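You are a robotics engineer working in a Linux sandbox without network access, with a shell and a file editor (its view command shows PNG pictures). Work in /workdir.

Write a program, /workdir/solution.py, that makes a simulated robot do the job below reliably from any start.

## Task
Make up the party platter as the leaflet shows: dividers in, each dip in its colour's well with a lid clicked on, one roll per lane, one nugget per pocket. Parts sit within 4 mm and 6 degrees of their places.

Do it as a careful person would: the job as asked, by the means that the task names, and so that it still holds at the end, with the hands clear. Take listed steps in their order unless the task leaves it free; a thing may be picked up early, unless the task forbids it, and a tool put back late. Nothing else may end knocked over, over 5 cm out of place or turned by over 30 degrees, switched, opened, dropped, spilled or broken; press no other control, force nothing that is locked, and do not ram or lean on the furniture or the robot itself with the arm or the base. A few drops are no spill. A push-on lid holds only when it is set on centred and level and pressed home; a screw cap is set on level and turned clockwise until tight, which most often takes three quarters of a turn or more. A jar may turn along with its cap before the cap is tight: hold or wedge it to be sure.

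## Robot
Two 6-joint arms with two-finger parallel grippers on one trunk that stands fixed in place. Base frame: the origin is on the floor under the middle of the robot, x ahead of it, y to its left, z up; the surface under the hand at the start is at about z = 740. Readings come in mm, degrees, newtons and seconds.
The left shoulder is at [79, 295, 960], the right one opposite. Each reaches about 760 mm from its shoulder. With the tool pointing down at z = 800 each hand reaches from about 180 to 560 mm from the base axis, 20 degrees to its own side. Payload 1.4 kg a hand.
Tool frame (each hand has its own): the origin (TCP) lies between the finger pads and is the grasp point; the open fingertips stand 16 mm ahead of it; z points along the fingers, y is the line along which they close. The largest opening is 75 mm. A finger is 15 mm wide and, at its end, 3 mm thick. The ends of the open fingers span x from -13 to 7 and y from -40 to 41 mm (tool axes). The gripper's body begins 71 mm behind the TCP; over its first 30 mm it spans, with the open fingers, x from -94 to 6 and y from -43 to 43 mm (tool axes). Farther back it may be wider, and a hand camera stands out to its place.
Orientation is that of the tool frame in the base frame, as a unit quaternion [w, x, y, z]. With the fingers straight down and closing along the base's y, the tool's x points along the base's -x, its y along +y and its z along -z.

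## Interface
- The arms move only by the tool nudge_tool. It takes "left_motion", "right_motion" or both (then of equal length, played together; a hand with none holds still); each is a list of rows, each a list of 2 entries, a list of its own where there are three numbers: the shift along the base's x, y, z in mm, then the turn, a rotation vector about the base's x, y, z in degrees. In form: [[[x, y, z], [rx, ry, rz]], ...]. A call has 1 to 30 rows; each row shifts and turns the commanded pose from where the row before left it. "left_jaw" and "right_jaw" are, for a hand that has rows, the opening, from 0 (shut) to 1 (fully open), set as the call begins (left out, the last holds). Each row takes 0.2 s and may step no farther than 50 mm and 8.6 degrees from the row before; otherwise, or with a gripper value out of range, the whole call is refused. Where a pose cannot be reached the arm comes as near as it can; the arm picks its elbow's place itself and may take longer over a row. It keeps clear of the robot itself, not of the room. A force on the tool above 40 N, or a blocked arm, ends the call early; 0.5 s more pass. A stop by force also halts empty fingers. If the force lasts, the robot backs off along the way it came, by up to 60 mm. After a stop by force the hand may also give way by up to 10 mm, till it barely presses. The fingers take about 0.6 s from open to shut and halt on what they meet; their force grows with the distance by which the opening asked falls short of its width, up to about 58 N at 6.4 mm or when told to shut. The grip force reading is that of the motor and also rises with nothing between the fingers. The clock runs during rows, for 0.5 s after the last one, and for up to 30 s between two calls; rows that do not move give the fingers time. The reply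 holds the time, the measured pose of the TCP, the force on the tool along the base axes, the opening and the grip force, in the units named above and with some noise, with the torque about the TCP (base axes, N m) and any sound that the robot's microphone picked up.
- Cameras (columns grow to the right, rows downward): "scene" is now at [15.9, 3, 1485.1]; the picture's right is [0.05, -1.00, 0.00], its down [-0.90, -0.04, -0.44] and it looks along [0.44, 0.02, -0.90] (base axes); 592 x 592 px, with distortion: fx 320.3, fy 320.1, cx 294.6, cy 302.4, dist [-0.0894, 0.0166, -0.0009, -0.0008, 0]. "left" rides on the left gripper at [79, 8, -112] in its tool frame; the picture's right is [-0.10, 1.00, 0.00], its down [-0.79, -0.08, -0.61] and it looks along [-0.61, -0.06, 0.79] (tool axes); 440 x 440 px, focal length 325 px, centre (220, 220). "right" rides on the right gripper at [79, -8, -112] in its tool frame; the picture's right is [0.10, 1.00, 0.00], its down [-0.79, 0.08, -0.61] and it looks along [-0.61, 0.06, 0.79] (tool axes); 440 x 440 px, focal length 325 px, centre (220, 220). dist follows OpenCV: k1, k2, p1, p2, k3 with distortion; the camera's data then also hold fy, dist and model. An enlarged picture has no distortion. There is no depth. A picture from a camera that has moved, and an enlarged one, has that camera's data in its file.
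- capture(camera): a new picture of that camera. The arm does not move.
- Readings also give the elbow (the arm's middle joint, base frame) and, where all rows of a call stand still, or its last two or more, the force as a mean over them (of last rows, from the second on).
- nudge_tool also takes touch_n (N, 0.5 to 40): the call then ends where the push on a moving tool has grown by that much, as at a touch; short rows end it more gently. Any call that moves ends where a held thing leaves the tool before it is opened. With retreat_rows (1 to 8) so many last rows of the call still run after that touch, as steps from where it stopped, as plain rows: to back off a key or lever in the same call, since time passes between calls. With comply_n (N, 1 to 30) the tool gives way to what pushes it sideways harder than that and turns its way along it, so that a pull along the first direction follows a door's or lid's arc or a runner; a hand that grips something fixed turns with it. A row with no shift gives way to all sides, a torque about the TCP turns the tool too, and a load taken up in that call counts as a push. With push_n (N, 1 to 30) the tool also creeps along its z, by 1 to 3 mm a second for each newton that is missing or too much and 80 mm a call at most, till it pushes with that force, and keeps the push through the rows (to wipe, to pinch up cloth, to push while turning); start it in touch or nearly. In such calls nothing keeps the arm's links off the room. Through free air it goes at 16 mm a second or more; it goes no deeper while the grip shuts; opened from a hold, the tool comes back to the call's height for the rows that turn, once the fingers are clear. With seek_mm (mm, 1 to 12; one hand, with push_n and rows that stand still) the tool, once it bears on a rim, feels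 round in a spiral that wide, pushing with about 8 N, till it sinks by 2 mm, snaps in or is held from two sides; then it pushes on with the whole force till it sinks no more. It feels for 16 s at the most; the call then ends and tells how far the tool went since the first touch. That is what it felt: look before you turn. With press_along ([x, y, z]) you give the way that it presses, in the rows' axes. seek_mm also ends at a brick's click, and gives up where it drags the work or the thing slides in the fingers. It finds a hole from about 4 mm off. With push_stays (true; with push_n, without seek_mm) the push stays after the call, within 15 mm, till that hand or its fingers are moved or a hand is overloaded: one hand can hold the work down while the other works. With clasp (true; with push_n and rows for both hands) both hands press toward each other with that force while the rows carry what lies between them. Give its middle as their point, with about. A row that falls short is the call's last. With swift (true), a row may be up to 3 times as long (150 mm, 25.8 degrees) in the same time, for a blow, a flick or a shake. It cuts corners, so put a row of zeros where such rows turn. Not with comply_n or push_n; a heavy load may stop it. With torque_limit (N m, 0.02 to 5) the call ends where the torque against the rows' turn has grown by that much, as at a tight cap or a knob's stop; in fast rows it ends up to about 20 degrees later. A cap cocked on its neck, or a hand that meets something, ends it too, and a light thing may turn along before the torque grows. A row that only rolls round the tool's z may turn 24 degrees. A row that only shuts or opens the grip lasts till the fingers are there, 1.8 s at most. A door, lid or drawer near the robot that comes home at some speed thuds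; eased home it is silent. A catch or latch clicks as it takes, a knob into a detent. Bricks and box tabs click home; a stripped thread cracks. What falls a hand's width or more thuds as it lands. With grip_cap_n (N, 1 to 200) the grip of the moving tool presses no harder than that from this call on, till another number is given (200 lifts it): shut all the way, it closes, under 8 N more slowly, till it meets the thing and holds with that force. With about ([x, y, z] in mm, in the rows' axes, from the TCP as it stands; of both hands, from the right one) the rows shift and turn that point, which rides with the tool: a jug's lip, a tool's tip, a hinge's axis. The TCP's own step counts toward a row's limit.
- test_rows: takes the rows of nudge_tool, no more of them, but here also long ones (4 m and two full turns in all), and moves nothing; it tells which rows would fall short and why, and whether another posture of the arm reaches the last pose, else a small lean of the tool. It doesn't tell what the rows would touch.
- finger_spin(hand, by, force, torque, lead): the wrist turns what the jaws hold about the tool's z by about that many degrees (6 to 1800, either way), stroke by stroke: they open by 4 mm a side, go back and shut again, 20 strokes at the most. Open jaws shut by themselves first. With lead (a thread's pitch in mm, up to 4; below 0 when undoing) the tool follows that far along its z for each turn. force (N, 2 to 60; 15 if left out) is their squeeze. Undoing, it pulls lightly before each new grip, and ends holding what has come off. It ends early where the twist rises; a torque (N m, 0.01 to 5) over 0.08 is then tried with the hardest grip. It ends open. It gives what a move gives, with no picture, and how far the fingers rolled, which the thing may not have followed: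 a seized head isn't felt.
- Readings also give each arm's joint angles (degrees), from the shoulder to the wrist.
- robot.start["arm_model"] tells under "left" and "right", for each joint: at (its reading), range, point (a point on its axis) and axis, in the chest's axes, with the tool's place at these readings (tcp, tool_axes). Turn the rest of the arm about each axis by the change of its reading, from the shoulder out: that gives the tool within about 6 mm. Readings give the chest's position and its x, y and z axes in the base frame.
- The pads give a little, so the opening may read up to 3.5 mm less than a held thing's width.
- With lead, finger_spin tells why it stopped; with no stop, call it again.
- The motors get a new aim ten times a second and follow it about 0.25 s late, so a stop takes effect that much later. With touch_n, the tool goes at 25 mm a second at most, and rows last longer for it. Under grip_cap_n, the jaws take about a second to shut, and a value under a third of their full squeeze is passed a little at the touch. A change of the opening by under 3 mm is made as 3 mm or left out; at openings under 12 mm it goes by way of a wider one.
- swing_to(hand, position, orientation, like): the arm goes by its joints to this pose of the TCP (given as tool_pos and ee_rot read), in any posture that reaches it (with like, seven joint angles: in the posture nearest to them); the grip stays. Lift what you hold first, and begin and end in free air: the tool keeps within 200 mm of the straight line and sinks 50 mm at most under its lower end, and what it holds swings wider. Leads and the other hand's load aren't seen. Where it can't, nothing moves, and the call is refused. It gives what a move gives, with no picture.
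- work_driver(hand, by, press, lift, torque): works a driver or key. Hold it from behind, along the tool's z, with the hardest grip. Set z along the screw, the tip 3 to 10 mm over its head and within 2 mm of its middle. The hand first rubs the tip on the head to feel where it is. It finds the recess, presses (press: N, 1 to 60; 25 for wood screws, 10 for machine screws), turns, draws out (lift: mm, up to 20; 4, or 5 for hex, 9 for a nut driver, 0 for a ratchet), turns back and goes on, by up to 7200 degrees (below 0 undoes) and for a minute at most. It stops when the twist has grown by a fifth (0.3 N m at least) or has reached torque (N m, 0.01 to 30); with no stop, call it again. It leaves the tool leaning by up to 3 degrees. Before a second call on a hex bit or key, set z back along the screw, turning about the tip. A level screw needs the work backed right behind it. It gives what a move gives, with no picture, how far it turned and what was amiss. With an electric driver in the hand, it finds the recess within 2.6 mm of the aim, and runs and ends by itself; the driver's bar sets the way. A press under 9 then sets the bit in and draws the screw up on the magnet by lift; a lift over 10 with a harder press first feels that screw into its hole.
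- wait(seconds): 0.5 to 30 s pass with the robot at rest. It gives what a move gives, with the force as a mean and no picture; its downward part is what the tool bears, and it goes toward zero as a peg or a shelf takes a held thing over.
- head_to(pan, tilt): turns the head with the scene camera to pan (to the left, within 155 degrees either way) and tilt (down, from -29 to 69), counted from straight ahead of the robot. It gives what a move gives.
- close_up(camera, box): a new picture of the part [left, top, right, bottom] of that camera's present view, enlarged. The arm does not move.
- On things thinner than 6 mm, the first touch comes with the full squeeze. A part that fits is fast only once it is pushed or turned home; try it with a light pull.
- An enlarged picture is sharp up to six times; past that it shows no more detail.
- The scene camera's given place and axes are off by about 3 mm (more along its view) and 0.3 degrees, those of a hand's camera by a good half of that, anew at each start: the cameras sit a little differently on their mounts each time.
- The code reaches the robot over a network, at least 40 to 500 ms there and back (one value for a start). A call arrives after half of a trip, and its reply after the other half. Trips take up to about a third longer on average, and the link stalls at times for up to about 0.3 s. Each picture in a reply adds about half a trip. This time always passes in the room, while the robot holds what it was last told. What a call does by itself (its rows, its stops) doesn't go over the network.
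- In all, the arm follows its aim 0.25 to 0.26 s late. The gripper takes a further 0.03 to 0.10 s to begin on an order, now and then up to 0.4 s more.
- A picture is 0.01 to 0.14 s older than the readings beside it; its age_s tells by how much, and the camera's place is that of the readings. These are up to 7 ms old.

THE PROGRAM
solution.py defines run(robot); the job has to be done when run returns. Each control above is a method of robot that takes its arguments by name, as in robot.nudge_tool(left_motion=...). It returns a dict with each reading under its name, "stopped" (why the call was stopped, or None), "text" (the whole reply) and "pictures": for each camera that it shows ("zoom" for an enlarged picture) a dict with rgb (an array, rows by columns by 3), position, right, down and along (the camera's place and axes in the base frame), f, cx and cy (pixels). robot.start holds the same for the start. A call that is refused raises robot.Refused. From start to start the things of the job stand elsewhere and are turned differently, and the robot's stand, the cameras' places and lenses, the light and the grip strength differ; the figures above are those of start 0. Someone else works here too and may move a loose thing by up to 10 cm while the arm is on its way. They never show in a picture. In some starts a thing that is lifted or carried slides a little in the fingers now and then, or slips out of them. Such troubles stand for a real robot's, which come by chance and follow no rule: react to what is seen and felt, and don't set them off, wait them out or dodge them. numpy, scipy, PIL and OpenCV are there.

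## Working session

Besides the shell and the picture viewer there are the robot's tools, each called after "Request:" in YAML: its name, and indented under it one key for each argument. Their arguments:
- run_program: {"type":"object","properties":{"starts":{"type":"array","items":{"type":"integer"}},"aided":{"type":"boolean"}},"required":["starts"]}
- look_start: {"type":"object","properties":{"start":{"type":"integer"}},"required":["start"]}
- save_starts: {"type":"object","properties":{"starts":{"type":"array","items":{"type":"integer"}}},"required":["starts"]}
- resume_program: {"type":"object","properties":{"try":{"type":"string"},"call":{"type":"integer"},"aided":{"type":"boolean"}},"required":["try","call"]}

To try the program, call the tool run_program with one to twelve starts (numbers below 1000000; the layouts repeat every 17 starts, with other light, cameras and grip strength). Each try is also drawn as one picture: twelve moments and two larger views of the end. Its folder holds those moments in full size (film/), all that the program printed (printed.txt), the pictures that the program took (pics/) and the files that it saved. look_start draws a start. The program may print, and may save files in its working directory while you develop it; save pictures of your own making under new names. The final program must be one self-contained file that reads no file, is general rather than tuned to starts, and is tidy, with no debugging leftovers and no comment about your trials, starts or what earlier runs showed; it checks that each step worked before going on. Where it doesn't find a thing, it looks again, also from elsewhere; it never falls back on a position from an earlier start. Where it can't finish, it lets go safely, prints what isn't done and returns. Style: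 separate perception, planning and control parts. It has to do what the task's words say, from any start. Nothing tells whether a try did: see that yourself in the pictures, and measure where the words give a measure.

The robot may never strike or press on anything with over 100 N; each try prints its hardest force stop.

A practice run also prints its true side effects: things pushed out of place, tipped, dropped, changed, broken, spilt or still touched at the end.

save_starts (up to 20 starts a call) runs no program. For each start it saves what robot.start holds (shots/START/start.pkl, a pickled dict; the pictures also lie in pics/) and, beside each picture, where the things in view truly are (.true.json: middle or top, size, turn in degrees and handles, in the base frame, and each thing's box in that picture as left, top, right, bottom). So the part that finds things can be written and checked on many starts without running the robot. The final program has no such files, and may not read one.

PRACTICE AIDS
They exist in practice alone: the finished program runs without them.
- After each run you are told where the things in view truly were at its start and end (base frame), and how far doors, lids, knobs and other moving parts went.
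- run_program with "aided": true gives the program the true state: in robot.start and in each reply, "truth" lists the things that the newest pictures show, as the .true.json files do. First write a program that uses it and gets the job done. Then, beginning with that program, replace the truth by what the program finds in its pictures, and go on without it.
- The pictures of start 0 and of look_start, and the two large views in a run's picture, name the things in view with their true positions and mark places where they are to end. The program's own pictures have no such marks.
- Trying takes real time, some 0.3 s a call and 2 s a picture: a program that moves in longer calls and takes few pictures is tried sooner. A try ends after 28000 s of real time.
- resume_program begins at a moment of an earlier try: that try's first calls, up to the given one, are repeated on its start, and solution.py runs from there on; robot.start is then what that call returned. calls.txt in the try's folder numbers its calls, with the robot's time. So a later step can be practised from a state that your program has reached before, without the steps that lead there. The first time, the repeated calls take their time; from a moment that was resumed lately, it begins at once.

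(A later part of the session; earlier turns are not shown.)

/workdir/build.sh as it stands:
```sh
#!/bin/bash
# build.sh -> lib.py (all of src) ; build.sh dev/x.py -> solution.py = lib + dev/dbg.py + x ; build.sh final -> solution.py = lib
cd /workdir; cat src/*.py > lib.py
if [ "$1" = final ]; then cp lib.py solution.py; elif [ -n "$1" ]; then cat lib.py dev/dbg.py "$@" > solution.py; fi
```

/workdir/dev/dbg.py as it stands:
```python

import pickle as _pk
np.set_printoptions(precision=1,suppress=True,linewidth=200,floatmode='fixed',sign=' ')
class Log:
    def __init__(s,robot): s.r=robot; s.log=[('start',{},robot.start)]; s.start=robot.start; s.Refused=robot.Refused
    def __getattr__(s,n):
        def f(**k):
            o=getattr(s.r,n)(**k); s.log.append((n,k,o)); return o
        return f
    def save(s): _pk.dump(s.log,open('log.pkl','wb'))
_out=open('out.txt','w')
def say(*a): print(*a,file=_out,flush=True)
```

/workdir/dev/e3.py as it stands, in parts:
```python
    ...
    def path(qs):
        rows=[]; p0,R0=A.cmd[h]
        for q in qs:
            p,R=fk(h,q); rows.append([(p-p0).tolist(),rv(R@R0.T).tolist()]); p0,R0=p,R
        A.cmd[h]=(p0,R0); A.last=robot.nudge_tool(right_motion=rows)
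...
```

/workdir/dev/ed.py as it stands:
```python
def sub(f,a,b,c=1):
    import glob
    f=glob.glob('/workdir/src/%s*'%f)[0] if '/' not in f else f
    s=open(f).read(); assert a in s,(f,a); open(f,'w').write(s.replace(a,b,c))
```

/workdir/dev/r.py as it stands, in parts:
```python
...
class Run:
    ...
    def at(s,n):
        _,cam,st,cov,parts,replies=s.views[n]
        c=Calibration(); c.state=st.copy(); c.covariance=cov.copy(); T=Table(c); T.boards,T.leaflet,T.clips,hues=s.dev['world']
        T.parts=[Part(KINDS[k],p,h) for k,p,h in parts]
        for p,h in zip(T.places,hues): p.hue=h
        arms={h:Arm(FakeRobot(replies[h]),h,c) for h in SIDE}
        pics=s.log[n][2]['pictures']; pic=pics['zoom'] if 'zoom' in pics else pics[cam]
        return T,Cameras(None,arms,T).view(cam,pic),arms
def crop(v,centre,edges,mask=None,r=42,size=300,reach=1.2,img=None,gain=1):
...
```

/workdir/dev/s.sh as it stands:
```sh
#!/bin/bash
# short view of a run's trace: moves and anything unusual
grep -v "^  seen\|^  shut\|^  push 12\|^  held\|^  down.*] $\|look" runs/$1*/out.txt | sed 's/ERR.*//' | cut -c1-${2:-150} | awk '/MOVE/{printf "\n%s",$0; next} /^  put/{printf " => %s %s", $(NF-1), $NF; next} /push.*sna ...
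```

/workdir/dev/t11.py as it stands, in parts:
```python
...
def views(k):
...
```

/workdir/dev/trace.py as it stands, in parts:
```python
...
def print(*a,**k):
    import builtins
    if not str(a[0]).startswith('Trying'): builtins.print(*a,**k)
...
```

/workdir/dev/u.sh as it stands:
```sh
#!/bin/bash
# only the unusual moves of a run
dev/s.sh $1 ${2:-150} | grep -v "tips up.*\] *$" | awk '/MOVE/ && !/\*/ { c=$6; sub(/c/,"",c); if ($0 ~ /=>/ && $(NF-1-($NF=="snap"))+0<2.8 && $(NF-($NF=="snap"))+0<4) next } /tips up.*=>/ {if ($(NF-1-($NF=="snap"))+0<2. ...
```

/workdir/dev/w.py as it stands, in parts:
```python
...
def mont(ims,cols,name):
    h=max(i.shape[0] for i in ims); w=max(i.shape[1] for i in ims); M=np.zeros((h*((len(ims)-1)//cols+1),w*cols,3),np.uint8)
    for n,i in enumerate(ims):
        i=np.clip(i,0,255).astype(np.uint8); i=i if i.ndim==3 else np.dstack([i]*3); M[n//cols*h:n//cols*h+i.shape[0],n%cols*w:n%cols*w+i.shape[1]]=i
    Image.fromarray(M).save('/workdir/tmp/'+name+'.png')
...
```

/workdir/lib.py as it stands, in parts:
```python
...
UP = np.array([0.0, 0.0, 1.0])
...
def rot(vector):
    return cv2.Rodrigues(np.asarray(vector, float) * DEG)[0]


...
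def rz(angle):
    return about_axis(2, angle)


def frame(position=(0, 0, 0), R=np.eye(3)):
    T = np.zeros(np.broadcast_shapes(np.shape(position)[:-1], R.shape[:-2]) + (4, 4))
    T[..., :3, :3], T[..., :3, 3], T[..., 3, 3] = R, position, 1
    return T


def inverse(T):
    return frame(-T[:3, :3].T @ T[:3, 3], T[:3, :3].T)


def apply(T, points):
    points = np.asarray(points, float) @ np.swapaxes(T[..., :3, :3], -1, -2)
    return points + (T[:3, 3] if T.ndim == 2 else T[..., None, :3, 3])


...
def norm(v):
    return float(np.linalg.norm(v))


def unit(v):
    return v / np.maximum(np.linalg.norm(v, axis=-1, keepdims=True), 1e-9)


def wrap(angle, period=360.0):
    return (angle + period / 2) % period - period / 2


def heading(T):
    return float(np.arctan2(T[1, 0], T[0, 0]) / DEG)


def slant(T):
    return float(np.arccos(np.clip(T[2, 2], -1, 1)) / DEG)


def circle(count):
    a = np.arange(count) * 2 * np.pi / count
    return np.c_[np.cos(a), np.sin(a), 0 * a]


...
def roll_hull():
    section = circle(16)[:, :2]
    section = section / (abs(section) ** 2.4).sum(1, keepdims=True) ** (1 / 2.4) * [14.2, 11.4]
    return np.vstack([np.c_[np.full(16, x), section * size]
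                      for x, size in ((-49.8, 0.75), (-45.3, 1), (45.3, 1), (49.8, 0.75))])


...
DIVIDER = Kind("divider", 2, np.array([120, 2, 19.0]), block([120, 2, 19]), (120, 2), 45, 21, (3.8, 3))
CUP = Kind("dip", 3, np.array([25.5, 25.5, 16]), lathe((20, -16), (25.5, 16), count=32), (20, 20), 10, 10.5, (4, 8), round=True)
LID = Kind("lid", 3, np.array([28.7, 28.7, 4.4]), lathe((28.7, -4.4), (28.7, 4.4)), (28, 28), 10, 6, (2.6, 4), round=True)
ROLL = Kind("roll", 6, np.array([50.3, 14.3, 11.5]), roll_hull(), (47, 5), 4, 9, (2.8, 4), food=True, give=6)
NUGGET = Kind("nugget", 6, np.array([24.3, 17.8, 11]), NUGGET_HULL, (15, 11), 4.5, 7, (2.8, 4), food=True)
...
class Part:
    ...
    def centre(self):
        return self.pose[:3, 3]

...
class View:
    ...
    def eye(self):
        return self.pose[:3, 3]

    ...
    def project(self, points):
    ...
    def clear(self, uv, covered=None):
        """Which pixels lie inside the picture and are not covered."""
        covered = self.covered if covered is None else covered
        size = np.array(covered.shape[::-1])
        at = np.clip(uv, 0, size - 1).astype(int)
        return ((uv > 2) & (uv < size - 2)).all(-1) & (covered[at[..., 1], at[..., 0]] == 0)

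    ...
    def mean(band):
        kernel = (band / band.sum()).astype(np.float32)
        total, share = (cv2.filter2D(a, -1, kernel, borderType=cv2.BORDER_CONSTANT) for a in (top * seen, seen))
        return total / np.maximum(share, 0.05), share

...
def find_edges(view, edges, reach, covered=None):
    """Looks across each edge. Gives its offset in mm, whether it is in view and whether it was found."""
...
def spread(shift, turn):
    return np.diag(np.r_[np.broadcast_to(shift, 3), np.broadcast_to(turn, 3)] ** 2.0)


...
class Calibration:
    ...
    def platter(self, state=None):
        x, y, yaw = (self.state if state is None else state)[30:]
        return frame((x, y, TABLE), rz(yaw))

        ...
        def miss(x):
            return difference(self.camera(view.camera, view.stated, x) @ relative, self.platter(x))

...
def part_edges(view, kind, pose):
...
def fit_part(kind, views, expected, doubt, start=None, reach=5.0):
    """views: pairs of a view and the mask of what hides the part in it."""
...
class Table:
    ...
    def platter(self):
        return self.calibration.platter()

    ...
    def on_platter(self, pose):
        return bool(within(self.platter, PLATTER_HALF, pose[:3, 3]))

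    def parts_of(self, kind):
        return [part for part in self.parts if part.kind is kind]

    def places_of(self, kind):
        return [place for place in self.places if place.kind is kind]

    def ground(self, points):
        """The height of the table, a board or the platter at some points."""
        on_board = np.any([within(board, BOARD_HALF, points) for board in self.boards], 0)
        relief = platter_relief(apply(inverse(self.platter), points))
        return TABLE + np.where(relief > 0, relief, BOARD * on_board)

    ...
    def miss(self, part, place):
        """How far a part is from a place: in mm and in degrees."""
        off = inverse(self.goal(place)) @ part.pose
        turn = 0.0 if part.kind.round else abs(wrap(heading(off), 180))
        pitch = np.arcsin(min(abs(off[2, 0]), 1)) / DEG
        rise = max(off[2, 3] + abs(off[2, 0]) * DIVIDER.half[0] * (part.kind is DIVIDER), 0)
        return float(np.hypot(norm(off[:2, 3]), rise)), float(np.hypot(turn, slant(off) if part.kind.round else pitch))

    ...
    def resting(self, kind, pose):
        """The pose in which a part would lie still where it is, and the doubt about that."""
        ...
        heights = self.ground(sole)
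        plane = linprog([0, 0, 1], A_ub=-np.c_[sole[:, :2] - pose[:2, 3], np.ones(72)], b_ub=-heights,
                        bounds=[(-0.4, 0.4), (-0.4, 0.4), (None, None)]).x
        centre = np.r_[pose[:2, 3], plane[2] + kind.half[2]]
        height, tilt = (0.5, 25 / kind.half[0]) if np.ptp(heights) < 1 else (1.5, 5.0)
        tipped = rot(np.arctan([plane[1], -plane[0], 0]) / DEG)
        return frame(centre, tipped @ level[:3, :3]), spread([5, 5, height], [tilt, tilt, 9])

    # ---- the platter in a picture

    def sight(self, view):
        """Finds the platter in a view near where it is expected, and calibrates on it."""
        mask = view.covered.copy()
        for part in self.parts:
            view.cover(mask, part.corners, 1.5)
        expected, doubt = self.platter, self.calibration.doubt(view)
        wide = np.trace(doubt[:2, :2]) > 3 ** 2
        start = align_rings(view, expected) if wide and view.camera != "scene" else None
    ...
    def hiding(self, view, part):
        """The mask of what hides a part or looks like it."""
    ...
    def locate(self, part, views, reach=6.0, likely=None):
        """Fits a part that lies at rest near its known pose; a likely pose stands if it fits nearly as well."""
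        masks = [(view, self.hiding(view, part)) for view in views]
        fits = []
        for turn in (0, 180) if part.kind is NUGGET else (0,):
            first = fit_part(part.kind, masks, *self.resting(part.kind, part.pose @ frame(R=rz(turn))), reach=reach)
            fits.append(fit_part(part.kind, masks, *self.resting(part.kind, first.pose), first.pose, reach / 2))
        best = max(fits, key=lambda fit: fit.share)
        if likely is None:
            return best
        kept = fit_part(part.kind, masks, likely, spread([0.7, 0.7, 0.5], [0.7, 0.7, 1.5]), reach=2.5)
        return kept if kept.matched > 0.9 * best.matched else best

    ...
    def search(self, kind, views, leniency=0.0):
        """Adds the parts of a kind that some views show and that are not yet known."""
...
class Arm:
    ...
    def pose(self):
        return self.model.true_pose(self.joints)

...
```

View /workdir/tmp/a.png

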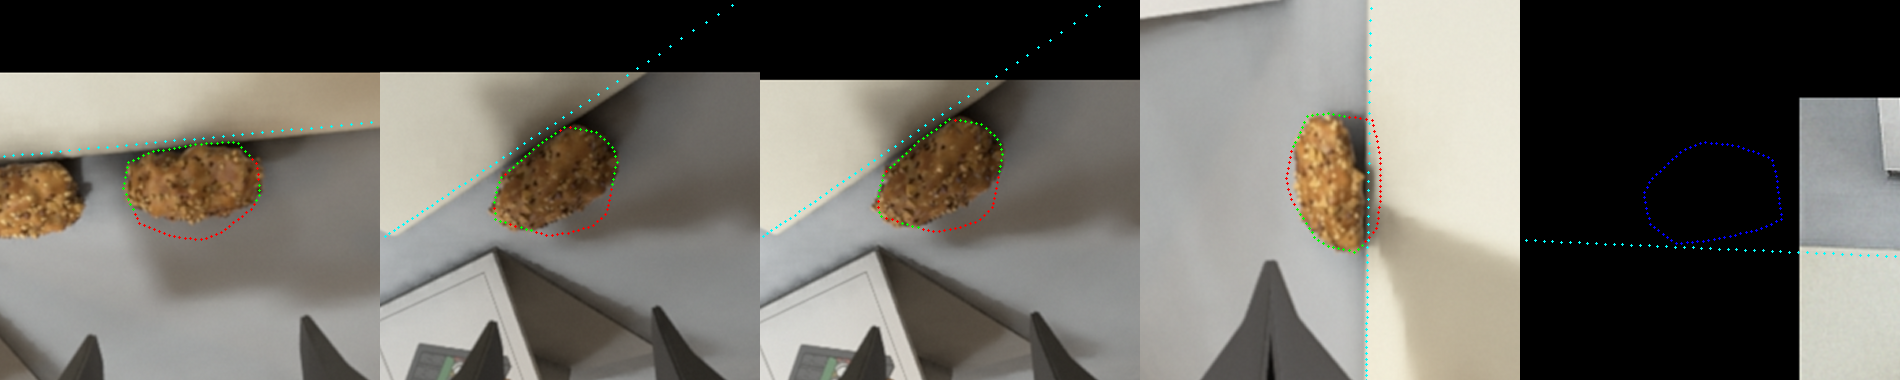

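```bash
cd /workdir; cat > tmp/e1.py <<'E'
import sys; sys.path[:0]=['dev']
from ed import *
sub('60','''    # ---- the platter in a picture
''','''    def propped(self, kind, pose, angle):
        """The same for a part that leans at some angle on a step beside it."""
        level = frame(pose[:3, 3], rz(heading(pose)))
        around = circle(72) * (kind.half + 9) @ level[:3, :3].T
        heights = self.ground(pose[:3, 3] + around)
        R = rot(np.cross(unit((heights - heights.mean()) @ around), UP) * angle) @ level[:3, :3]
        return frame((*pose[:2, 3], heights.min() - (kind.hull @ R[2]).min()), R), spread([5, 5, 1.5], [6, 6, 9])

    # ---- the platter in a picture
''')
sub('60','''        fits = []
        for turn in (0, 180) if part.kind is NUGGET else (0,):
            first = fit_part(part.kind, masks, *self.resting(part.kind, part.pose @ frame(R=rz(turn))), reach=reach)
            fits.append(fit_part(part.kind, masks, *self.resting(part.kind, first.pose), first.pose, reach / 2))
        best = max(fits, key=lambda fit: fit.share)
        if likely is None:
''','''
        def fit_lying(lie, *how):
            fits = []
            for turn in (0, 180) if part.kind is NUGGET else (0,):
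                first = fit_part(part.kind, masks, *lie(part.kind, part.pose @ frame(R=rz(turn)), *how), reach=reach)
                fits.append(fit_part(part.kind, masks, *lie(part.kind, first.pose, *how), first.pose, reach / 2))
            return max(fits, key=lambda fit: fit.share)

        best = fit_lying(self.resting)
        if part.kind is NUGGET and best.visible and best.share < 0.85 and not self.on_platter(part.pose):
            for fit in (fit_lying(self.propped, angle) for angle in (14, 32)):
                best = fit if fit.share > best.share + 0.08 and slant(fit.pose) > 8 else best
        if likely is None:
''')
E
python3 tmp/e1.py; ./build.sh; cd dev; cat > p9.py <<'E'
from r import *
R=Run('026_starta'); ims=[]
tr=[t for t in R.log[703][2]['truth'] if 'nugget' in t['name'] and t['centre'][0]>600]
for n in sorted(k for k in R.views if 28<k<52 or 700<k<760 or k in(805,833,947,969,991,1013,1037,1063)):
    T,v,arms=R.at(n); T.parts=[p for p in T.parts if p.centre[0]<600 or p.kind is not NUGGET]; s=''
    if not any(v.clear(v.project(np.array(t['centre']))[None]).any() for t in tr): continue
    T.search(NUGGET,[v])
    for p in T.parts_of(NUGGET):
        if p.centre[0]>600:
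            t=min(tr,key=lambda t:norm(p.centre-t['centre'])); f=T.locate(p,[v],9); s+=' | %s sl%.0f %d/%d'%((p.centre-t['centre']).round(1),slant(p.pose),f.matched,f.visible)
            if n in(703,947,1037,706): ims.append(crop(v,p.centre,part_edges(v,NUGGET,p.pose),T.hiding(v,p),50,250))
    print(n,v.camera,s)
mont(ims,len(ims),'a')
E
python3 p9.py
```

```text
29 scene 
32 scene 
39 left  | [-0.2 -0.7 -2.7] sl24 58/67 | [-4.1 -3.1 -0.2] sl26 57/63
41 left  | [-5.1 -4.7 -0.6] sl19 57/65 | [ 2.0  0.9 -4.1] sl31 59/64
43 left  | [-4.5 -0.3 -0.5] sl19 59/64
49 left  | [-1.5  0.1 -2.7] sl20 61/64
703 left  | [-3.2  0.6 -2.4] sl24 58/68 | [-5.9 -1.4 -0.8] sl21 60/68
706 scene  | [-1.3 -1.3 -2.5] sl22 68/68 | [ 1.6  0.9 -4.3] sl29 60/65
713 left  | [-3.3  1.8 -2.5] sl24 60/67 | [-6.7 -1.4 -0.2] sl27 56/63
715 left  | [-5.4 -3.8 -0.8] sl19 61/69 | [-2.7 -0.7 -2.6] sl22 57/65
717 left  | [-5.3 -0.2 -0.5] sl22 60/64
723 left  | [ 3.2  1.7 -3.9] sl27 59/62 | [-0.1 -3.4 -3.0] sl1 46/50
729 left  | [-5.4  0.0 -1.8] sl38 55/59
732 scene  | [-1.3 -1.3 -2.5] sl22 68/68 | [ 1.5  1.0 -4.3] sl29 62/68
739 left  | [-2.8  1.5 -2.7] sl24 60/68 | [-6.3 -1.5 -0.3] sl27 57/63
741 left  | [-5.4 -3.1 -0.8] sl19 60/69 | [ 0.9  2.2 -4.1] sl31 59/65
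743 left  | [-5.4 -0.0 -0.4] sl22 59/64
749 left  | [ 2.9  1.6 -3.9] sl27 58/62 | [-0.7 -3.4 -3.1] sl1 45/50
757 left  | [-10.3  -5.0   2.6] sl28 59/64 | [-3.7 -1.5 -2.6] sl22 61/67
805 left  | [-1.3  2.0 -2.6] sl25 58/67 | [ 1.2  3.1 -4.1] sl32 58/66
833 left  | [-1.6 -0.6 -2.4] sl23 58/71 | [-2.8  0.9 -2.8] sl22 60/67
947 left 
969 left  | [-2.8 -3.1 -1.9] sl20 54/65
991 left  | [-2.9  0.5 -2.6] sl24 60/66
1013 left  | [-3.2  0.4 -2.6] sl24 59/66
1037 left  | [-4.0 -2.2 -2.7] sl23 59/66
1063 left  | [-0.4  1.7 -3.9] sl26 55/63
```

```bash
cd /workdir; dev/u.sh 026_starta 125 | tail -n +91 | cut -c1-330; dev/u.sh 026_startf 330;  grep -A7 "MOVE . nugget" runs/026_startf/out.txt | grep "MOVE\|put\|held" | cut -c1-150 | head -30
```

```text
#1103 t2801 MOVE l nugget(643,329)->(325,250)* c10.8 y180 t-10 l14 a0 g34/43/43
#1114 SETBACK the fingers missed the nugget (71, 72)
  gone #1119 [('nugget', array([ 645.0,  331.3,  751.0]))]
#1119 survey [2, 3, 3, 6, 6]
#1119 t2841 MOVE l nugget(662,327)->(350,275)* c11.6 y-15 t42 l-7 a0 g37/47/47
#1145 t2902 MOVE l nugget(351,278)->(371,-44) c2.2 y180 t10 l0 a0 g35/51/41
#1177 survey [2, 3, 3, 6, 6]
#1177 t2972 MOVE l roll(544,139)->(547,139) c5.4 y0 t0 l-6 a0 g28/33/33
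#1183 survey [2, 3, 3, 6, 6]
END #1183 t 2987.6 [('d', 1.8, 0.7), ('d', 1.7, 0.3), ('d', 0.8, 1.0), ('d', 1.0, 2.0), ('d', 1.7, 0.8), ('l', 1.5, 0.2), ('l
platter [ 449.2   33.4    0.0]
real 1453 s

#33 survey [2, 3, 3, 6, 6]
ready [2, 3, 3, 6, 6] platter [448.8 -67.1  -0.2] offsets [ 0.4 -1.7  0.5] [ 3.3 -2.0  3.0]
#126 t286 MOVE r dip(549,-311)->(450,-66) c0.0 y90 t0 l0 a0 g51/66/60
#129 SETBACK the dip is not where it was (9, 64)
  gone #133 [('dip', array([ 549.1, -311.1,  764.2]))]
#133 survey [2, 3, 3, 6, 6]
  push 22 None [ 0.9  0.4 -2.7 -0.6 -0.7 -0.0] [-5.0, -1.8, 21.3]   snap
#369 t839 MOVE l roll(474,306)->(430,38) c1.0 y180 t0 l0 a0 g28/43/33
#419 t946 MOVE l roll(467,36)->(470,38) c4.1 y180 t10 l0 a2 g28/33/33
#421 t949 MOVE l roll(392,36)->(391,38) c3.2 y180 t0 l6 a0 g28/37/37
#423 t954 MOVE l roll(467,37)->(470,38) c4.2 y180 t10 l0 a2 g28/33/33
#425 t958 MOVE l roll(588,305)->(352,38) c3.3 y0 t0 l-6 a0 g28/43/33
  sight #442 left False (21, 22) [ 0.0  0.0  0.0] => 2.5 1.7]
#453 t633 MOVE r nugget(295,154)->(527,-202) c2.2 y180 t20 l0 a0 g35/51/45
#504 t1134 MOVE r nugget(357,175)->(450,-203) c3.3 y180 t30 l0 a0 g35/51/45
#529 t1189 MOVE r nugget(414,167)->(371,-204) c4.9 y0 t36 l0 a0 g35/51/45
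#581 t1301 MOVE r nugget(451,-206)->(449,-204) c3.2 y180 t0 l0 a0 g35/41/45
#607 t1350 MOVE r nugget(450,-202)->(449,-203) c1.7 y180 t0 l0 a0 g35/45/45
#633 t1030 MOVE l nugget(471,176)->(300,225)* c6.1 y0 t0 l0 a0 g35/51/45 => 0.1 -0.0]
#685 t1478 MOVE l nugget(553,203)->(300,225)* c6.9 y0 t20 l0 a0 g35/51/45
#739 t1614 MOVE l nugget(681,247)->(370,-147) c6.5 y0 t46 l0 a0 g35/51/41 => 7.0 1.4]
#766 t1676 MOVE r nugget(375,-206)->(371,-205) c1.7 y0 t0 l0 a0 g35/45/45
#799 survey [2, 3, 3, 6, 6]
END #799 t 1744.2 [('d', 1.5, 0.1), ('d', 1.8, 0.2), ('d', 1.3, 1.3), ('d', 1.0, 0.5), ('d', 1.3, 1.8), ('l', 1.9, 0.5), ('l', 0.5, 0.7), ('l', 1.0, 0.4), ('r', 0.8, 0.4), ('r', 2.0, 1.5), ('r', 3.6, 0.8), ('r', 2.6, 1.1), ('r', 1.9, 0.5), ('r', 1.3, 1.6), ('n', 2.6, 1.6), ('n', 0.7, 2.9), ('n', 1.6, 0.7), ('n', 2.4, 0.5), ('n',
platter [448.4 -67.7   0.4]
real 866 s
#453 t633 MOVE r nugget(295,154)->(527,-202) c2.2 y180 t20 l0 a0 g35/51/45
  held #470 [ 1.4  0.5  0.7 -1.8  5.0 -0.0] ('nugget', 43, 43) platter (57, 58) ERR [-1.7 -0.9  0.4] yaw 1 tilt 0
  put #481 (69, 69) [ 3.8 -0.7  0.0] [ 3.8  1.2] ERR [ 0.5 -0.9  0.0] yaw -0 tilt 0
#481 t1087 MOVE r nugget(531,-203)->(527,-203) c2.3 y180 t10 l0 a0 g35/45/45
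  held #494 [ 0.3 -1.4  0.5 -1.8  4.5  1.0] ('nugget', 48, 49) platter (61, 63) ERR [-0.4 -0.7  0.1] yaw -1 tilt 1
  put #504 (71, 71) [ 2.0  1.8  0.0] [ 2.7  1.2] ERR [ 0.1 -0.9  0.0] yaw -0 tilt 0
#504 t1134 MOVE r nugget(357,175)->(450,-203) c3.3 y180 t30 l0 a0 g35/51/45
  held #517 [-0.1  1.7  0.2 -4.4  2.9 -1.6] ('nugget', 31, 37) platter (72, 75) ERR [-2.3 -0.5  0.4] yaw 4 tilt 1
  put #529 (67, 68) [ 1.9 -1.7  0.0] [ 2.6  3.8] ERR [ 0.9 -1.7  0.0] yaw 1 tilt 0
#529 t1189 MOVE r nugget(414,167)->(371,-204) c4.9 y0 t36 l0 a0 g35/51/45
  held #543 [-0.7  2.6 -1.2  1.3  6.9 -4.1] ('nugget', 21, 25) platter (78, 85) ERR [-1.8 -0.6  1.9] yaw -2 tilt 3
  put #554 (59, 64) [ 6.7  0.5  0.0] [ 6.7  1.4] ERR [ 0.5 -1.6  0.0] yaw -3 tilt 0
#554 t1249 MOVE r nugget(378,-204)->(371,-205) c1.7 y0 t0 l0 a0 g35/45/45
  held #568 [ 1.9 -0.1  0.4 -1.4  1.0  1.9] ('nugget', 29, 36) platter (77, 79) ERR [-0.5 -1.5 -0.1] yaw -1 tilt 1
  put #581 (67, 71) [ 1.6 -0.9  0.0] [ 1.8  0.7] ERR [ 0.6 -0.9  0.0] yaw -2 tilt 0
#581 t1301 MOVE r nugget(451,-206)->(449,-204) c3.2 y180 t0 l0 a0 g35/41/45
  held #597 [-0.6 -1.5  0.4  0.5  1.2  3.5] ('nugget', 33, 38) platter (81, 85) ERR [ 0.9 -1.2 -0.6] yaw -4 tilt 1
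  put #607 (72, 72) [ 0.3  0.8  0.0] [ 0.9  4.7] ERR [ 1.2 -1.0  0.0] yaw 0 tilt 0
#607 t1350 MOVE r nugget(450,-202)->(449,-203) c1.7 y180 t0 l0 a0 g35/45/45
  held #621 [ 1.1  0.0  0.5 -0.7 -0.4  2.9] ('nugget', 33, 35) platter (83, 88) ERR [ 0.8 -1.4 -0.5] yaw -3 tilt 0
  put #633 (72, 72) [-0.1 -0.5  0.0] [ 0.5  2.8] ERR [ 0.7 -1.1  0.0] yaw -1 tilt 0
#633 t1030 MOVE l nugget(471,176)->(300,225)* c6.1 y0 t0 l0 a0 g35/51/45
  held #649 [-0.6 -0.9  0.4 -0.7  0.7  1.8] ('nugget', 42, 45) platter (101, 102) ERR [-0.1  0.5 -0.1] yaw -1 tilt 0
  put #659 (68, 71) [ 0.8  0.1 -0.0]  ERR [-0.2  1.1 -0.0] yaw 1 tilt 0
#659 t1415 MOVE r nugget(300,225)->(527,-145) c4.2 y180 t30 l0 a0 g35/51/41
  held #675 [ 0.4  1.4  1.5 -2.6  2.2  0.2] ('nugget', 40, 44) platter (50, 52) ERR [-2.6 -1.3 -0.6] yaw 1 tilt 1
  put #685 (68, 68) [ 2.3 -1.1  0.0] [ 2.5  1.0] ERR [-0.8 -1.6  0.0] yaw -0 tilt 0
#685 t1478 MOVE l nugget(553,203)->(300,225)* c6.9 y0 t20 l0 a0 g35/51/45
  held #701 [-0.7  0.0  0.3  2.3  2.5 -3.2] ('nugget', 38, 40) platter (48, 57) ERR [ 0.6  0.3  1.5] yaw 3 tilt 1
  put #713 (67, 68) [ 0.2 -0.5 -0.1]  ERR [ 0.2  1.5 -0.1] yaw 2 tilt 0
```

```bash
cd /workdir; cat > dev/st.py <<'E'
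import glob,re,sys,numpy as np
rows=[]
for f in sum((sorted(glob.glob('/workdir/runs/%s*/out.txt'%a)) for a in sys.argv[1:]),[]):
    if '025_startg' in f: continue
    m=None
    for l in open(f):
        g=re.search(r'MOVE (\w) (\w+)\((-?\d+),(-?\d+)\)->\((-?\d+),(-?\d+)\)(\*?) c\S+ y(\S+) t(\S+) l(\S+)',l)
        if g: m=g.groups(); held=None
        v=lambda s:np.array(s.split(),float)
        if l.startswith('  held') and 'ERR' in l: held=v(re.search(r'ERR \[(.*?)\]',l)[1])
        if l.startswith('  down'): down=v(re.search(r'\[(.*?)\]',l)[1])
        if l.startswith('  put') and m and not m[6] and m[1] in('roll','nugget') and 'ERR' in l:
            a=re.findall(r'\[(.*?)\]',l); re_=np.hypot(int(m[2])-int(m[4]),int(m[3])-int(m[5]))<15
            rows.append((m[0],m[1],re_,abs(int(m[8])),v(a[0]),v(a[1]),v(a[2]),held if held is not None else np.full(3,np.nan),down))
np.set_printoptions(precision=1,suppress=True)
for k in('roll','nugget'):
  for h in 'lr':
    for name,sel in(('t<15',lambda r:not r[2] and r[3]<15),('t15-32',lambda r:not r[2] and 15<=r[3]<33),('t>32',lambda r:not r[2] and r[3]>=33),('repick',lambda r:r[2])):
        s=[r for r in rows if r[0]==h and r[1]==k and sel(r)]
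        if s:
            A=lambda i:np.array([r[i] for r in s])
            print(k,h,name,len(s),'land',A(4).mean(0)[:2],A(4).std(0)[:2],'ang %.1f'%A(5)[:,1].mean(),'>2.3: %d >2.8: %d'%((A(5)[:,0]>2.3).sum(),(A(5)[:,0]>2.8).sum()),'est-true',A(6).mean(0)[:2],A(6).std(0)[:2],'held-true',np.nanmean(A(7),0),np.nanstd(A(7),0),'down',A(8).mean(0)[:3])
E
python3 dev/st.py 025 026 2>/dev/null
```

```text
roll l t<15 93 land [-0.1 -0.8] [1.1 1.4] ang 2.4 >2.3: 20 >2.8: 9 est-true [-0.5 -0.9] [0.8 1. ] held-true [-0.3 -0.7 -0.5] [1.  1.  1.3] down [-0.1  0.   0. ]
roll l t15-32 3 land [-0.7 -1.8] [0.6 0.8] ang 0.9 >2.3: 1 >2.8: 1 est-true [-0.6 -0.7] [0.4 0.4] held-true [-0.5  0.2 -0.7] [0.3 0.6 0.2] down [-0.5  0.3  0.6]
roll l repick 8 land [0.3 0.1] [0.8 1. ] ang 2.8 >2.3: 0 >2.8: 0 est-true [-0.1 -1.2] [0.6 0.8] held-true [ 0.6 -1.2 -0.1] [0.7 0.8 0.4] down [0.  0.1 0.2]
nugget l t<15 37 land [-0.3 -0. ] [1.5 0.8] ang 1.7 >2.3: 6 >2.8: 3 est-true [-0.4 -0.4] [0.5 0.7] held-true [-0.8 -0.5  0.5] [1.  0.7 0.9] down [-0.1  0.3 -0.1]
nugget l t15-32 30 land [ 0.4 -0.6] [1.7 1.3] ang 2.1 >2.3: 10 >2.8: 7 est-true [-0.5 -0.4] [0.7 0.7] held-true [-1.2 -0.2  0.4] [1.2 1.  0.9] down [-0.1  0.1 -0.2]
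nugget l t>32 13 land [ 2.6 -1.6] [2.8 1.7] ang 2.9 >2.3: 8 >2.8: 6 est-true [ 0.1 -0.8] [1.3 1.1] held-true [-2.7  0.2 -0.1] [2.1 1.3 0.9] down [-0.1 -0.1 -0.1]
nugget l repick 1 land [2.4 0.8] [0. 0.] ang 0.6 >2.3: 1 >2.8: 0 est-true [-0.1  0.1] [0. 0.] held-true [-1.  -0.6  0.3] [0. 0. 0.] down [-0.3  0.   0.1]
nugget r t15-32 9 land [ 2.  -1.3] [0.9 0.5] ang 2.8 >2.3: 6 >2.8: 2 est-true [ 0.1 -1.4] [0.6 0.7] held-true [-1.8 -0.9 -0.3] [0.5 0.7 0.7] down [-0.3 -0.3 -0.4]
nugget r t>32 4 land [ 1.1 -1.1] [3.3 0.9] ang 2.2 >2.3: 1 >2.8: 1 est-true [-0.4 -1.4] [0.6 0.6] held-true [ 0.  -0.7 -0.5] [1.1 0.2 1.4] down [-0.7 -0.4 -0.3]
nugget r repick 32 land [0.9 0.7] [1.  0.9] ang 2.5 >2.3: 4 >2.8: 1 est-true [-0.  -0.4] [0.6 0.7] held-true [-0.6 -0.5 -0. ] [0.8 0.9 0.5] down [-0.   0.1  0.4]
```

```bash
cd /workdir/dev; cat > f1.py <<'E'
from r import *
import glob
np.set_printoptions(precision=2,suppress=True)
res={}
for d in sorted(glob.glob('/workdir/runs/026*')+glob.glob('/workdir/runs/025_start[02569b]')):
    R=Run(d.split('/')[-1]); ks=sorted(R.views)
    def truth(kind,c,n):
        for _,_,o in R.log[:n+1][::-1][:12]:
            t=[t for t in o.get('truth',[]) or [] if kind.name in t['name'] and norm(np.array(t['centre'])-c)<9]
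            if t: return np.array(t[0]['centre'])
    tp=[t for _,_,o in R.log[-40:] for t in o.get('truth',[]) or [] if 'party' in t['name']][-1]
    line=d[-10:]
    n=ks[-3]; T,v,arms=R.at(n); T.sight(v); dp=T.platter[:2,3]-tp['centre'][:2]; line+=' pl%s'%dp
    for kind in(ROLL,NUGGET):
        es=[];ko=[]
        for p in T.parts_of(kind):
            t=truth(kind,p.centre,ks[-1])
            if t is None: continue
            es.append((T.locate(p,[v]).pose[:3,3]-t)[:2]-dp); ko.append((p.centre-t)[:2]-dp)
        es=np.array(es);ko=np.array(ko); res.setdefault((kind.name,'scene'),[]).append(es); res.setdefault((kind.name,'kept'),[]).append(ko)
        line+=' | %s %s kept %s'%(kind.name[0],es.mean(0),ko.mean(0))
    print(line)
for k,e in res.items(): print(k,np.vstack(e).mean(0),np.vstack(e).std(0),'within run',np.vstack([x-x.mean(0) for x in e]).std(0),'max',np.linalg.norm(np.vstack(e),axis=1).max().round(1))
E
python3 f1.py
```

```text
025_start0 pl[-1.03  0.25] | r [-0.85 -0.50] kept [ 0.47 -0.60] | n [ 0.44 -0.47] kept [ 0.35 -0.37]
025_start2 pl[-0.06 -1.04] | r [-1.22 -0.29] kept [ 0.21 -0.42] | n [-0.35  0.09] kept [-0.35  0.10]
025_start5 pl[-1.40 -0.02] | r [-1.51 -0.40] kept [-1.32 -0.26] | n [ 0.87 -0.19] kept [ 0.91 -0.17]
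025_start6 pl[-0.55 -0.35] | r [-1.19 -0.64] kept [-0.82 -0.61] | n [ 0.46 -0.47] kept [ 0.52 -0.42]
025_start9 pl[-0.14 -0.88] | r [-2.00 -0.25] kept [-1.77 -0.22] | n [-0.25  0.63] kept [-0.55  0.58]
025_startb pl[ 1.06  0.12] | r [-1.53 -0.51] kept [-0.16 -0.82] | n [-0.80 -0.07] kept [-0.85 -0.08]
026_start1 pl[-0.97 -1.00] | r [-1.54 -0.34] kept [-0.58 -0.24] | n [ 0.51  0.15] kept [ 0.53  0.15]
026_start5 pl[-1.16 -0.23] | r [-1.98  0.04] kept [-1.17  0.18] | n [ 0.71  0.49] kept [ 0.71  0.47]
026_start8 pl[ 0.19 -0.87] | r [-1.72 -0.43] kept [-0.54 -0.27] | n [-0.14  0.09] kept [-0.13  0.07]
026_starta pl[-0.78 -0.55] | r [-2.32 -0.52] kept [-0.86  0.19] | n [-0.64 -0.27] kept [-0.72 -0.28]
026_startc pl[-0.07 -2.08] | r [-2.33 -0.14] kept [-0.47  0.18] | n [-0.24  0.51] kept [-0.15  0.65]
026_startd pl[-0.14 -0.44] | r [-2.09 -0.70] kept [-0.87 -0.05] | n [ 0.23  0.02] kept [ 0.14  0.02]
026_starte pl[ 0.06 -0.03] | r [-1.82 -1.13] kept [-1.61 -0.92] | n [-0.39 -0.37] kept [-0.43 -0.39]
026_startf pl[ 0.37 -0.73] | r [-1.65 -0.45] kept [-0.35  0.29] | n [-0.75 -0.18] kept [-0.71 -0.15]
026_startg pl[-0.97 -0.37] | r [-2.04 -0.22] kept [-0.26 -0.41] | n [ 0.76  0.37] kept [ 0.74  0.39]
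('roll', 'scene') [-1.72 -0.43] [ 0.67  0.44] within run [ 0.53  0.35] max 3.4
('roll', 'kept') [-0.67 -0.26] [ 1.00  0.59] within run [ 0.80  0.46] max 2.6
('nugget', 'scene') [ 0.03  0.02] [ 0.62  0.49] within run [ 0.28  0.35] max 1.6
('nugget', 'kept') [ 0.00  0.04] [ 0.68  0.51] within run [ 0.36  0.37] max 1.6
```

```bash
cd /workdir/dev; cat > f2.py <<'E'
from r import *
ims=[]
for name in('026_startc','026_start8'):
    R=Run(name); ks=sorted(R.views); n=ks[-3]; T,v,arms=R.at(n); T.sight(v)
    tr=[t for _,_,o in R.log[-5:] for t in o.get('truth',[]) or [] if 'roll' in t['name']]
    for p in sorted(T.parts_of(ROLL),key=lambda p:p.centre[0])[1::3]:
        f=T.locate(p,[v]); t=min(tr,key=lambda t:norm(p.centre-t['centre'])); print(f.pose[:3,3],t['centre'],t['size'],t['foot_top_z'],t['tilt'],f.matched,f.visible)
        ims.append(crop(v,p.centre,part_edges(v,ROLL,f.pose),T.hiding(v,p),62,480,gain=1.3))
mont(ims,4,'a')
E
python3 f2.py; sed -n '/^def fit_pose/,/^$/p' ../src/40*; sed -n '/^def fit_pose/,$p' ../src/40* | sed -n 8,60p
```

```text
[ 376.6   83.0  757.4] [379.0, 85.0, 758.0] [101.0, 29.0, 23.0] [745.0, 770.0] 2 118 123
[ 495.9   81.6  757.5] [499.0, 84.0, 758.0] [101.0, 29.0, 23.0] [745.0, 770.0] 2 114 123
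[ 340.8  139.3  757.5] [342.0, 140.0, 758.0] [101.0, 29.0, 23.0] [745.0, 770.0] 2 122 123
[ 456.9  140.3  757.5] [459.0, 142.0, 758.0] [101.0, 29.0, 23.0] [745.0, 770.0] 2 117 122
def fit_pose(edges_at, expected, doubt, reaches, noise, start=None, swell=1e-3):
    """Moves a model until its edges lie on those of the pictures.

    pose = expected if start is None else start
    prior = np.diag(np.full(7, swell ** -2.0))
    prior[:6, :6] = np.linalg.inv(doubt)
    fit = Fit(pose, np.zeros((6, 6)), 0, 0)
    for reach in reaches:
        rows, offsets, weights, visible = [np.zeros((0, 7))], [np.zeros(0)], [np.zeros((0, 2))], 0
        for view, edges, covered in edges_at(pose):
            if len(edges.points):
                offset, shown, found = find_edges(view, edges, reach * edges.farther, covered)
                m = edges.outward[found]
                rows.append(np.c_[m, np.cross(edges.points[found] - pose[:3, 3], m) * DEG, np.full(len(m), edges.swells)])
                offsets.append(offset[found])
                weights.append(np.tile([edges.weight, edges.farther], (len(m), 1)))
                visible += int((shown if edges.sure else found).sum())
        J, offset, (weight, farther) = np.vstack(rows), np.concatenate(offsets), np.vstack(weights).T
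        away, change = np.r_[difference(expected, pose), 0], np.zeros(7)
        for width in np.geomspace(max(reach, noise), max(reach / 5, noise), 6):
            w = weight / (1 + ((offset - J @ change) / (width * farther)) ** 2) ** 2 / noise ** 2
            information = J.T @ (J * w[:, None])
            change = np.linalg.solve(information + prior, J.T @ (w * offset) + prior @ away)
        pose = changed(pose, change[:6])
        fit = Fit(pose, information[:6, :6], int((abs(offset - J @ change) < 1.5 * noise).sum()), visible)
    return fit


def spread(shift, turn):
    return np.diag(np.r_[np.broadcast_to(shift, 3), np.broadcast_to(turn, 3)] ** 2.0)
```

View /workdir/tmp/a.png

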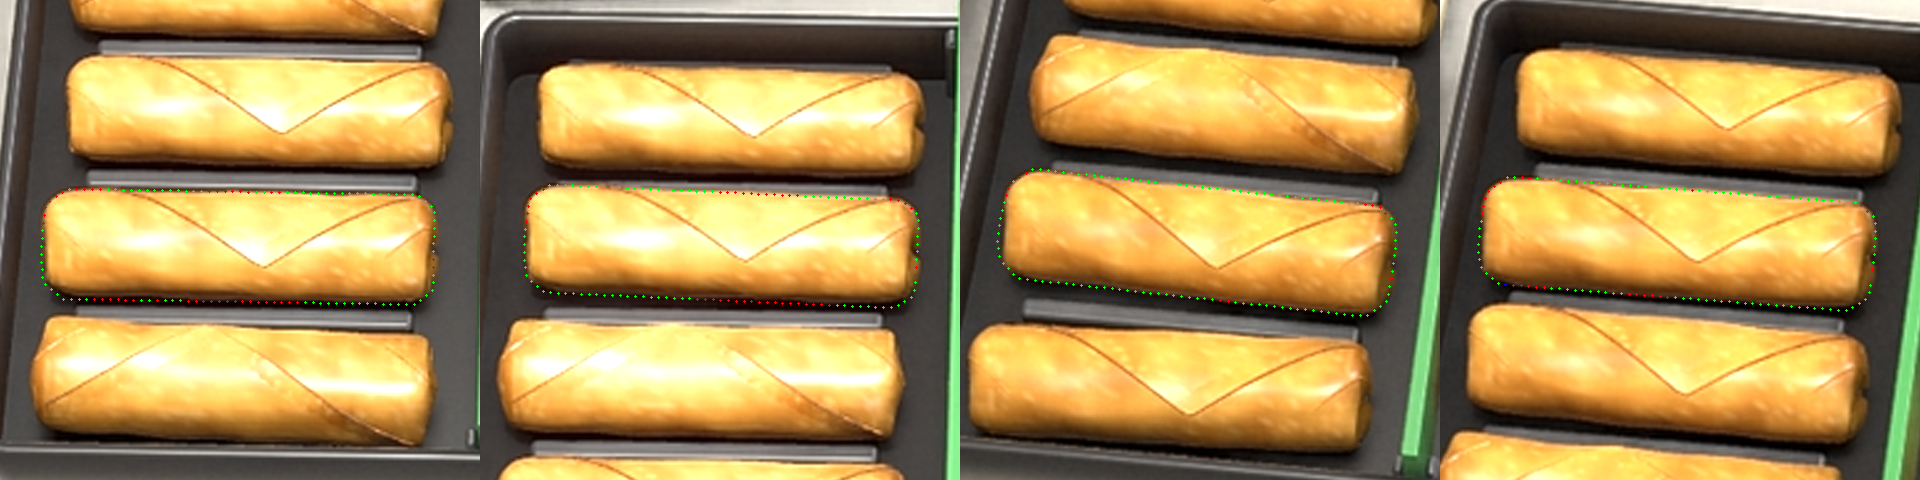

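```bash
cd /workdir/dev; cat > f3.py <<'E'
from r import *
import glob
np.set_printoptions(precision=2,suppress=True)
rows=[]
for d in sorted(glob.glob('/workdir/runs/026*')+glob.glob('/workdir/runs/025_start[02569b]')):
    R=Run(d.split('/')[-1]); ks=sorted(R.views)
    tp=[t for _,_,o in R.log[-40:] for t in o.get('truth',[]) or [] if 'party' in t['name']][-1]
    T,v,arms=R.at(ks[-3]); T.sight(v); dp=np.r_[T.platter[:2,3]-tp['centre'][:2],0]
    first=[k for k in ks if R.views[k][1]=='scene' and 28<k<36]
    for where,n in(('platter',ks[-3]),('board',first[-2])):
        T,v,arms=R.at(n)
        if where=='platter': T.sight(v)
        for t in R.log[n][2].get('truth',[]):
            if 'roll' in t['name'] and t['tilt']<4 and abs(wrap(t['yaw']-90,180))<12 and t['centre'][2]>757:
                c=np.array(t['centre'])+dp; c[2]=757.5 if where=='platter' else 759.5
                pose=frame(c,rz(t['yaw'])); p=Part(ROLL,pose); T.parts=[q for q in T.parts if norm(q.centre-c)>10]
                e=part_edges(v,ROLL,pose)[0]; o,vis,f=find_edges(v,e,3.5,T.hiding(v,p)); loc=apply(inverse(pose),e.points)
                mid=f&(abs(loc[:,0])<38); far=mid&(e.outward[:,0]>0); near=mid&(e.outward[:,0]<0)
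                ends=f&(abs(loc[:,0])>47)&(abs(e.outward[:,1])>.85); 
                if far.sum()>8 and near.sum()>8: rows.append((where=='board',np.degrees(np.arctan2(c[0]-v.eye[0],v.eye[2]-c[2])),np.median(o[far]),np.median(o[near]),np.median(o[ends&(e.outward[:,1]>0)]),np.median(o[ends&(e.outward[:,1]<0)])))
r=np.array(rows)
for b in(0,1):
    for a in range(14,40,6):
        s=r[(r[:,0]==b)&(r[:,1]>=a)&(r[:,1]<a+6)]
        if len(s): print('board' if b else 'platter',a,len(s),np.nanmean(s[:,2:],0),np.nanstd(s[:,2:],0))
E
python3 f3.py 2>/dev/null
```

```text
platter 14 9 [-0.24  1.32 -0.48  0.33] [ 0.54  0.61  0.21  0.29]
platter 20 29 [-0.65  2.04 -0.22  0.52] [ 0.66  0.53  0.46  0.39]
platter 26 36 [-0.97  2.38  0.08  0.77] [ 0.38  0.37  0.44  0.49]
platter 32 13 [-1.43  2.47  0.31  1.01] [ 0.49  0.62  0.38  0.51]
board 14 10 [-1.03 -0.16 -2.25  0.93] [ 1.29  1.04  0.56  0.58]
board 20 28 [-1.63  0.15 -2.30  0.31] [ 1.05  1.07  0.58  0.72]
board 26 19 [-1.73  0.34 -2.29  0.16] [ 1.01  0.97  0.64  0.70]
board 32 12 [-1.93  0.70 -1.99 -0.22] [ 1.19  1.24  0.59  1.07]
```

```bash
cd /workdir; cat > tmp/e1.py <<'E'
import sys; sys.path[:0]=['dev']
from ed import *
sub('30','''* [14.2, 11.4]
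''','''* [14.2, 11.4]
    section[:, 1] -= 3.4 * (section[:, 0] / 14.2) ** 2      # its flanks sag
''')
E
python3 tmp/e1.py; ./build.sh; cd dev; python3 f3.py 2>/dev/null; python3 f1.py | tail -4
```

```text
platter 14 9 [ 0.79  0.38 -0.26  0.28] [ 0.52  0.56  0.18  0.27]
platter 20 29 [ 0.61  0.89 -0.04  0.47] [ 0.62  0.50  0.47  0.42]
platter 26 37 [ 0.44  0.98  0.26  0.70] [ 0.39  0.42  0.45  0.48]
platter 32 13 [-0.23  1.29  0.48  0.94] [ 0.48  0.51  0.36  0.49]
board 14 10 [-0.05 -0.85 -2.24  0.84] [ 1.22  0.86  0.62  0.54]
board 20 28 [-0.42 -0.96 -2.15  0.44] [ 1.07  0.98  0.63  0.66]
board 26 20 [-0.50 -0.91 -2.11  0.19] [ 1.11  0.90  0.75  0.76]
board 32 14 [-1.12 -0.39 -1.57 -0.41] [ 1.35  1.08  0.71  0.94]
('roll', 'scene') [-0.27 -0.25] [ 0.54  0.41] within run [ 0.40  0.33] max 1.7
('roll', 'kept') [-0.67 -0.26] [ 1.00  0.59] within run [ 0.80  0.46] max 2.6
('nugget', 'scene') [ 0.03  0.02] [ 0.62  0.49] within run [ 0.29  0.35] max 1.6
('nugget', 'kept') [ 0.00  0.04] [ 0.68  0.51] within run [ 0.36  0.37] max 1.6
```

```bash
cd /workdir/dev; cat > f4.py <<'E'
from r import *
import glob
np.set_printoptions(precision=2,suppress=True)
res={}
for d in sorted(glob.glob('/workdir/runs/026*')+glob.glob('/workdir/runs/025_start[02569b]')):
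    R=Run(d.split('/')[-1]); ks=sorted(R.views); n=ks[-3]; T,v,arms=R.at(n); T.sight(v)
    for p in T.parts:
        if p.kind is LID: continue
        t=[t for _,_,o in R.log[-4:] for t in o.get('truth',[]) or [] if p.kind.name in t['name'] and norm(np.array(t['centre'])-p.centre)<9]
        if not t or p.kind is CUP: continue
        f=T.locate(p,[v]); g=T.locate(p,[v],likely=p.pose); t=t[0]
        res.setdefault(p.kind.name,[]).append([wrap(heading(x.pose)-t['yaw']-90*(p.kind is DIVIDER),180) for x in(f,g,p)]+[f.share,slant(f.pose),*(T.miss(Part(p.kind,g.pose),min(T.places_of(p.kind),key=lambda pl:T.miss(p,pl)[0])))])
for k,e in res.items(): e=np.array(e); print(k,e.mean(0),e.std(0),abs(e).max(0),e[:,3].min())
E
python3 f4.py
```

```text
divider [ 0.03  0.02 -0.05  1.00  0.07  1.18  0.26] [ 0.16  0.17  0.45  0.00  0.07  0.52  0.20] [ 0.41  0.41  2.20  1.00  0.28  2.01  0.86] 1.0
roll [ 0.35  0.53  0.20  0.98  0.57  1.39  1.59] [ 0.53  0.81  0.77  0.03  0.34  0.61  0.87] [ 1.55  2.14  2.08  1.00  1.91  2.71  3.96] 0.8558558558558559
nugget [ 0.27  0.14  0.02  0.97  0.82  1.44  1.83] [ 0.74  0.68  0.75  0.03  0.47  0.60  1.12] [ 2.42  2.26  2.12  1.00  2.35  2.62  5.31] 0.8571428571428571
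```

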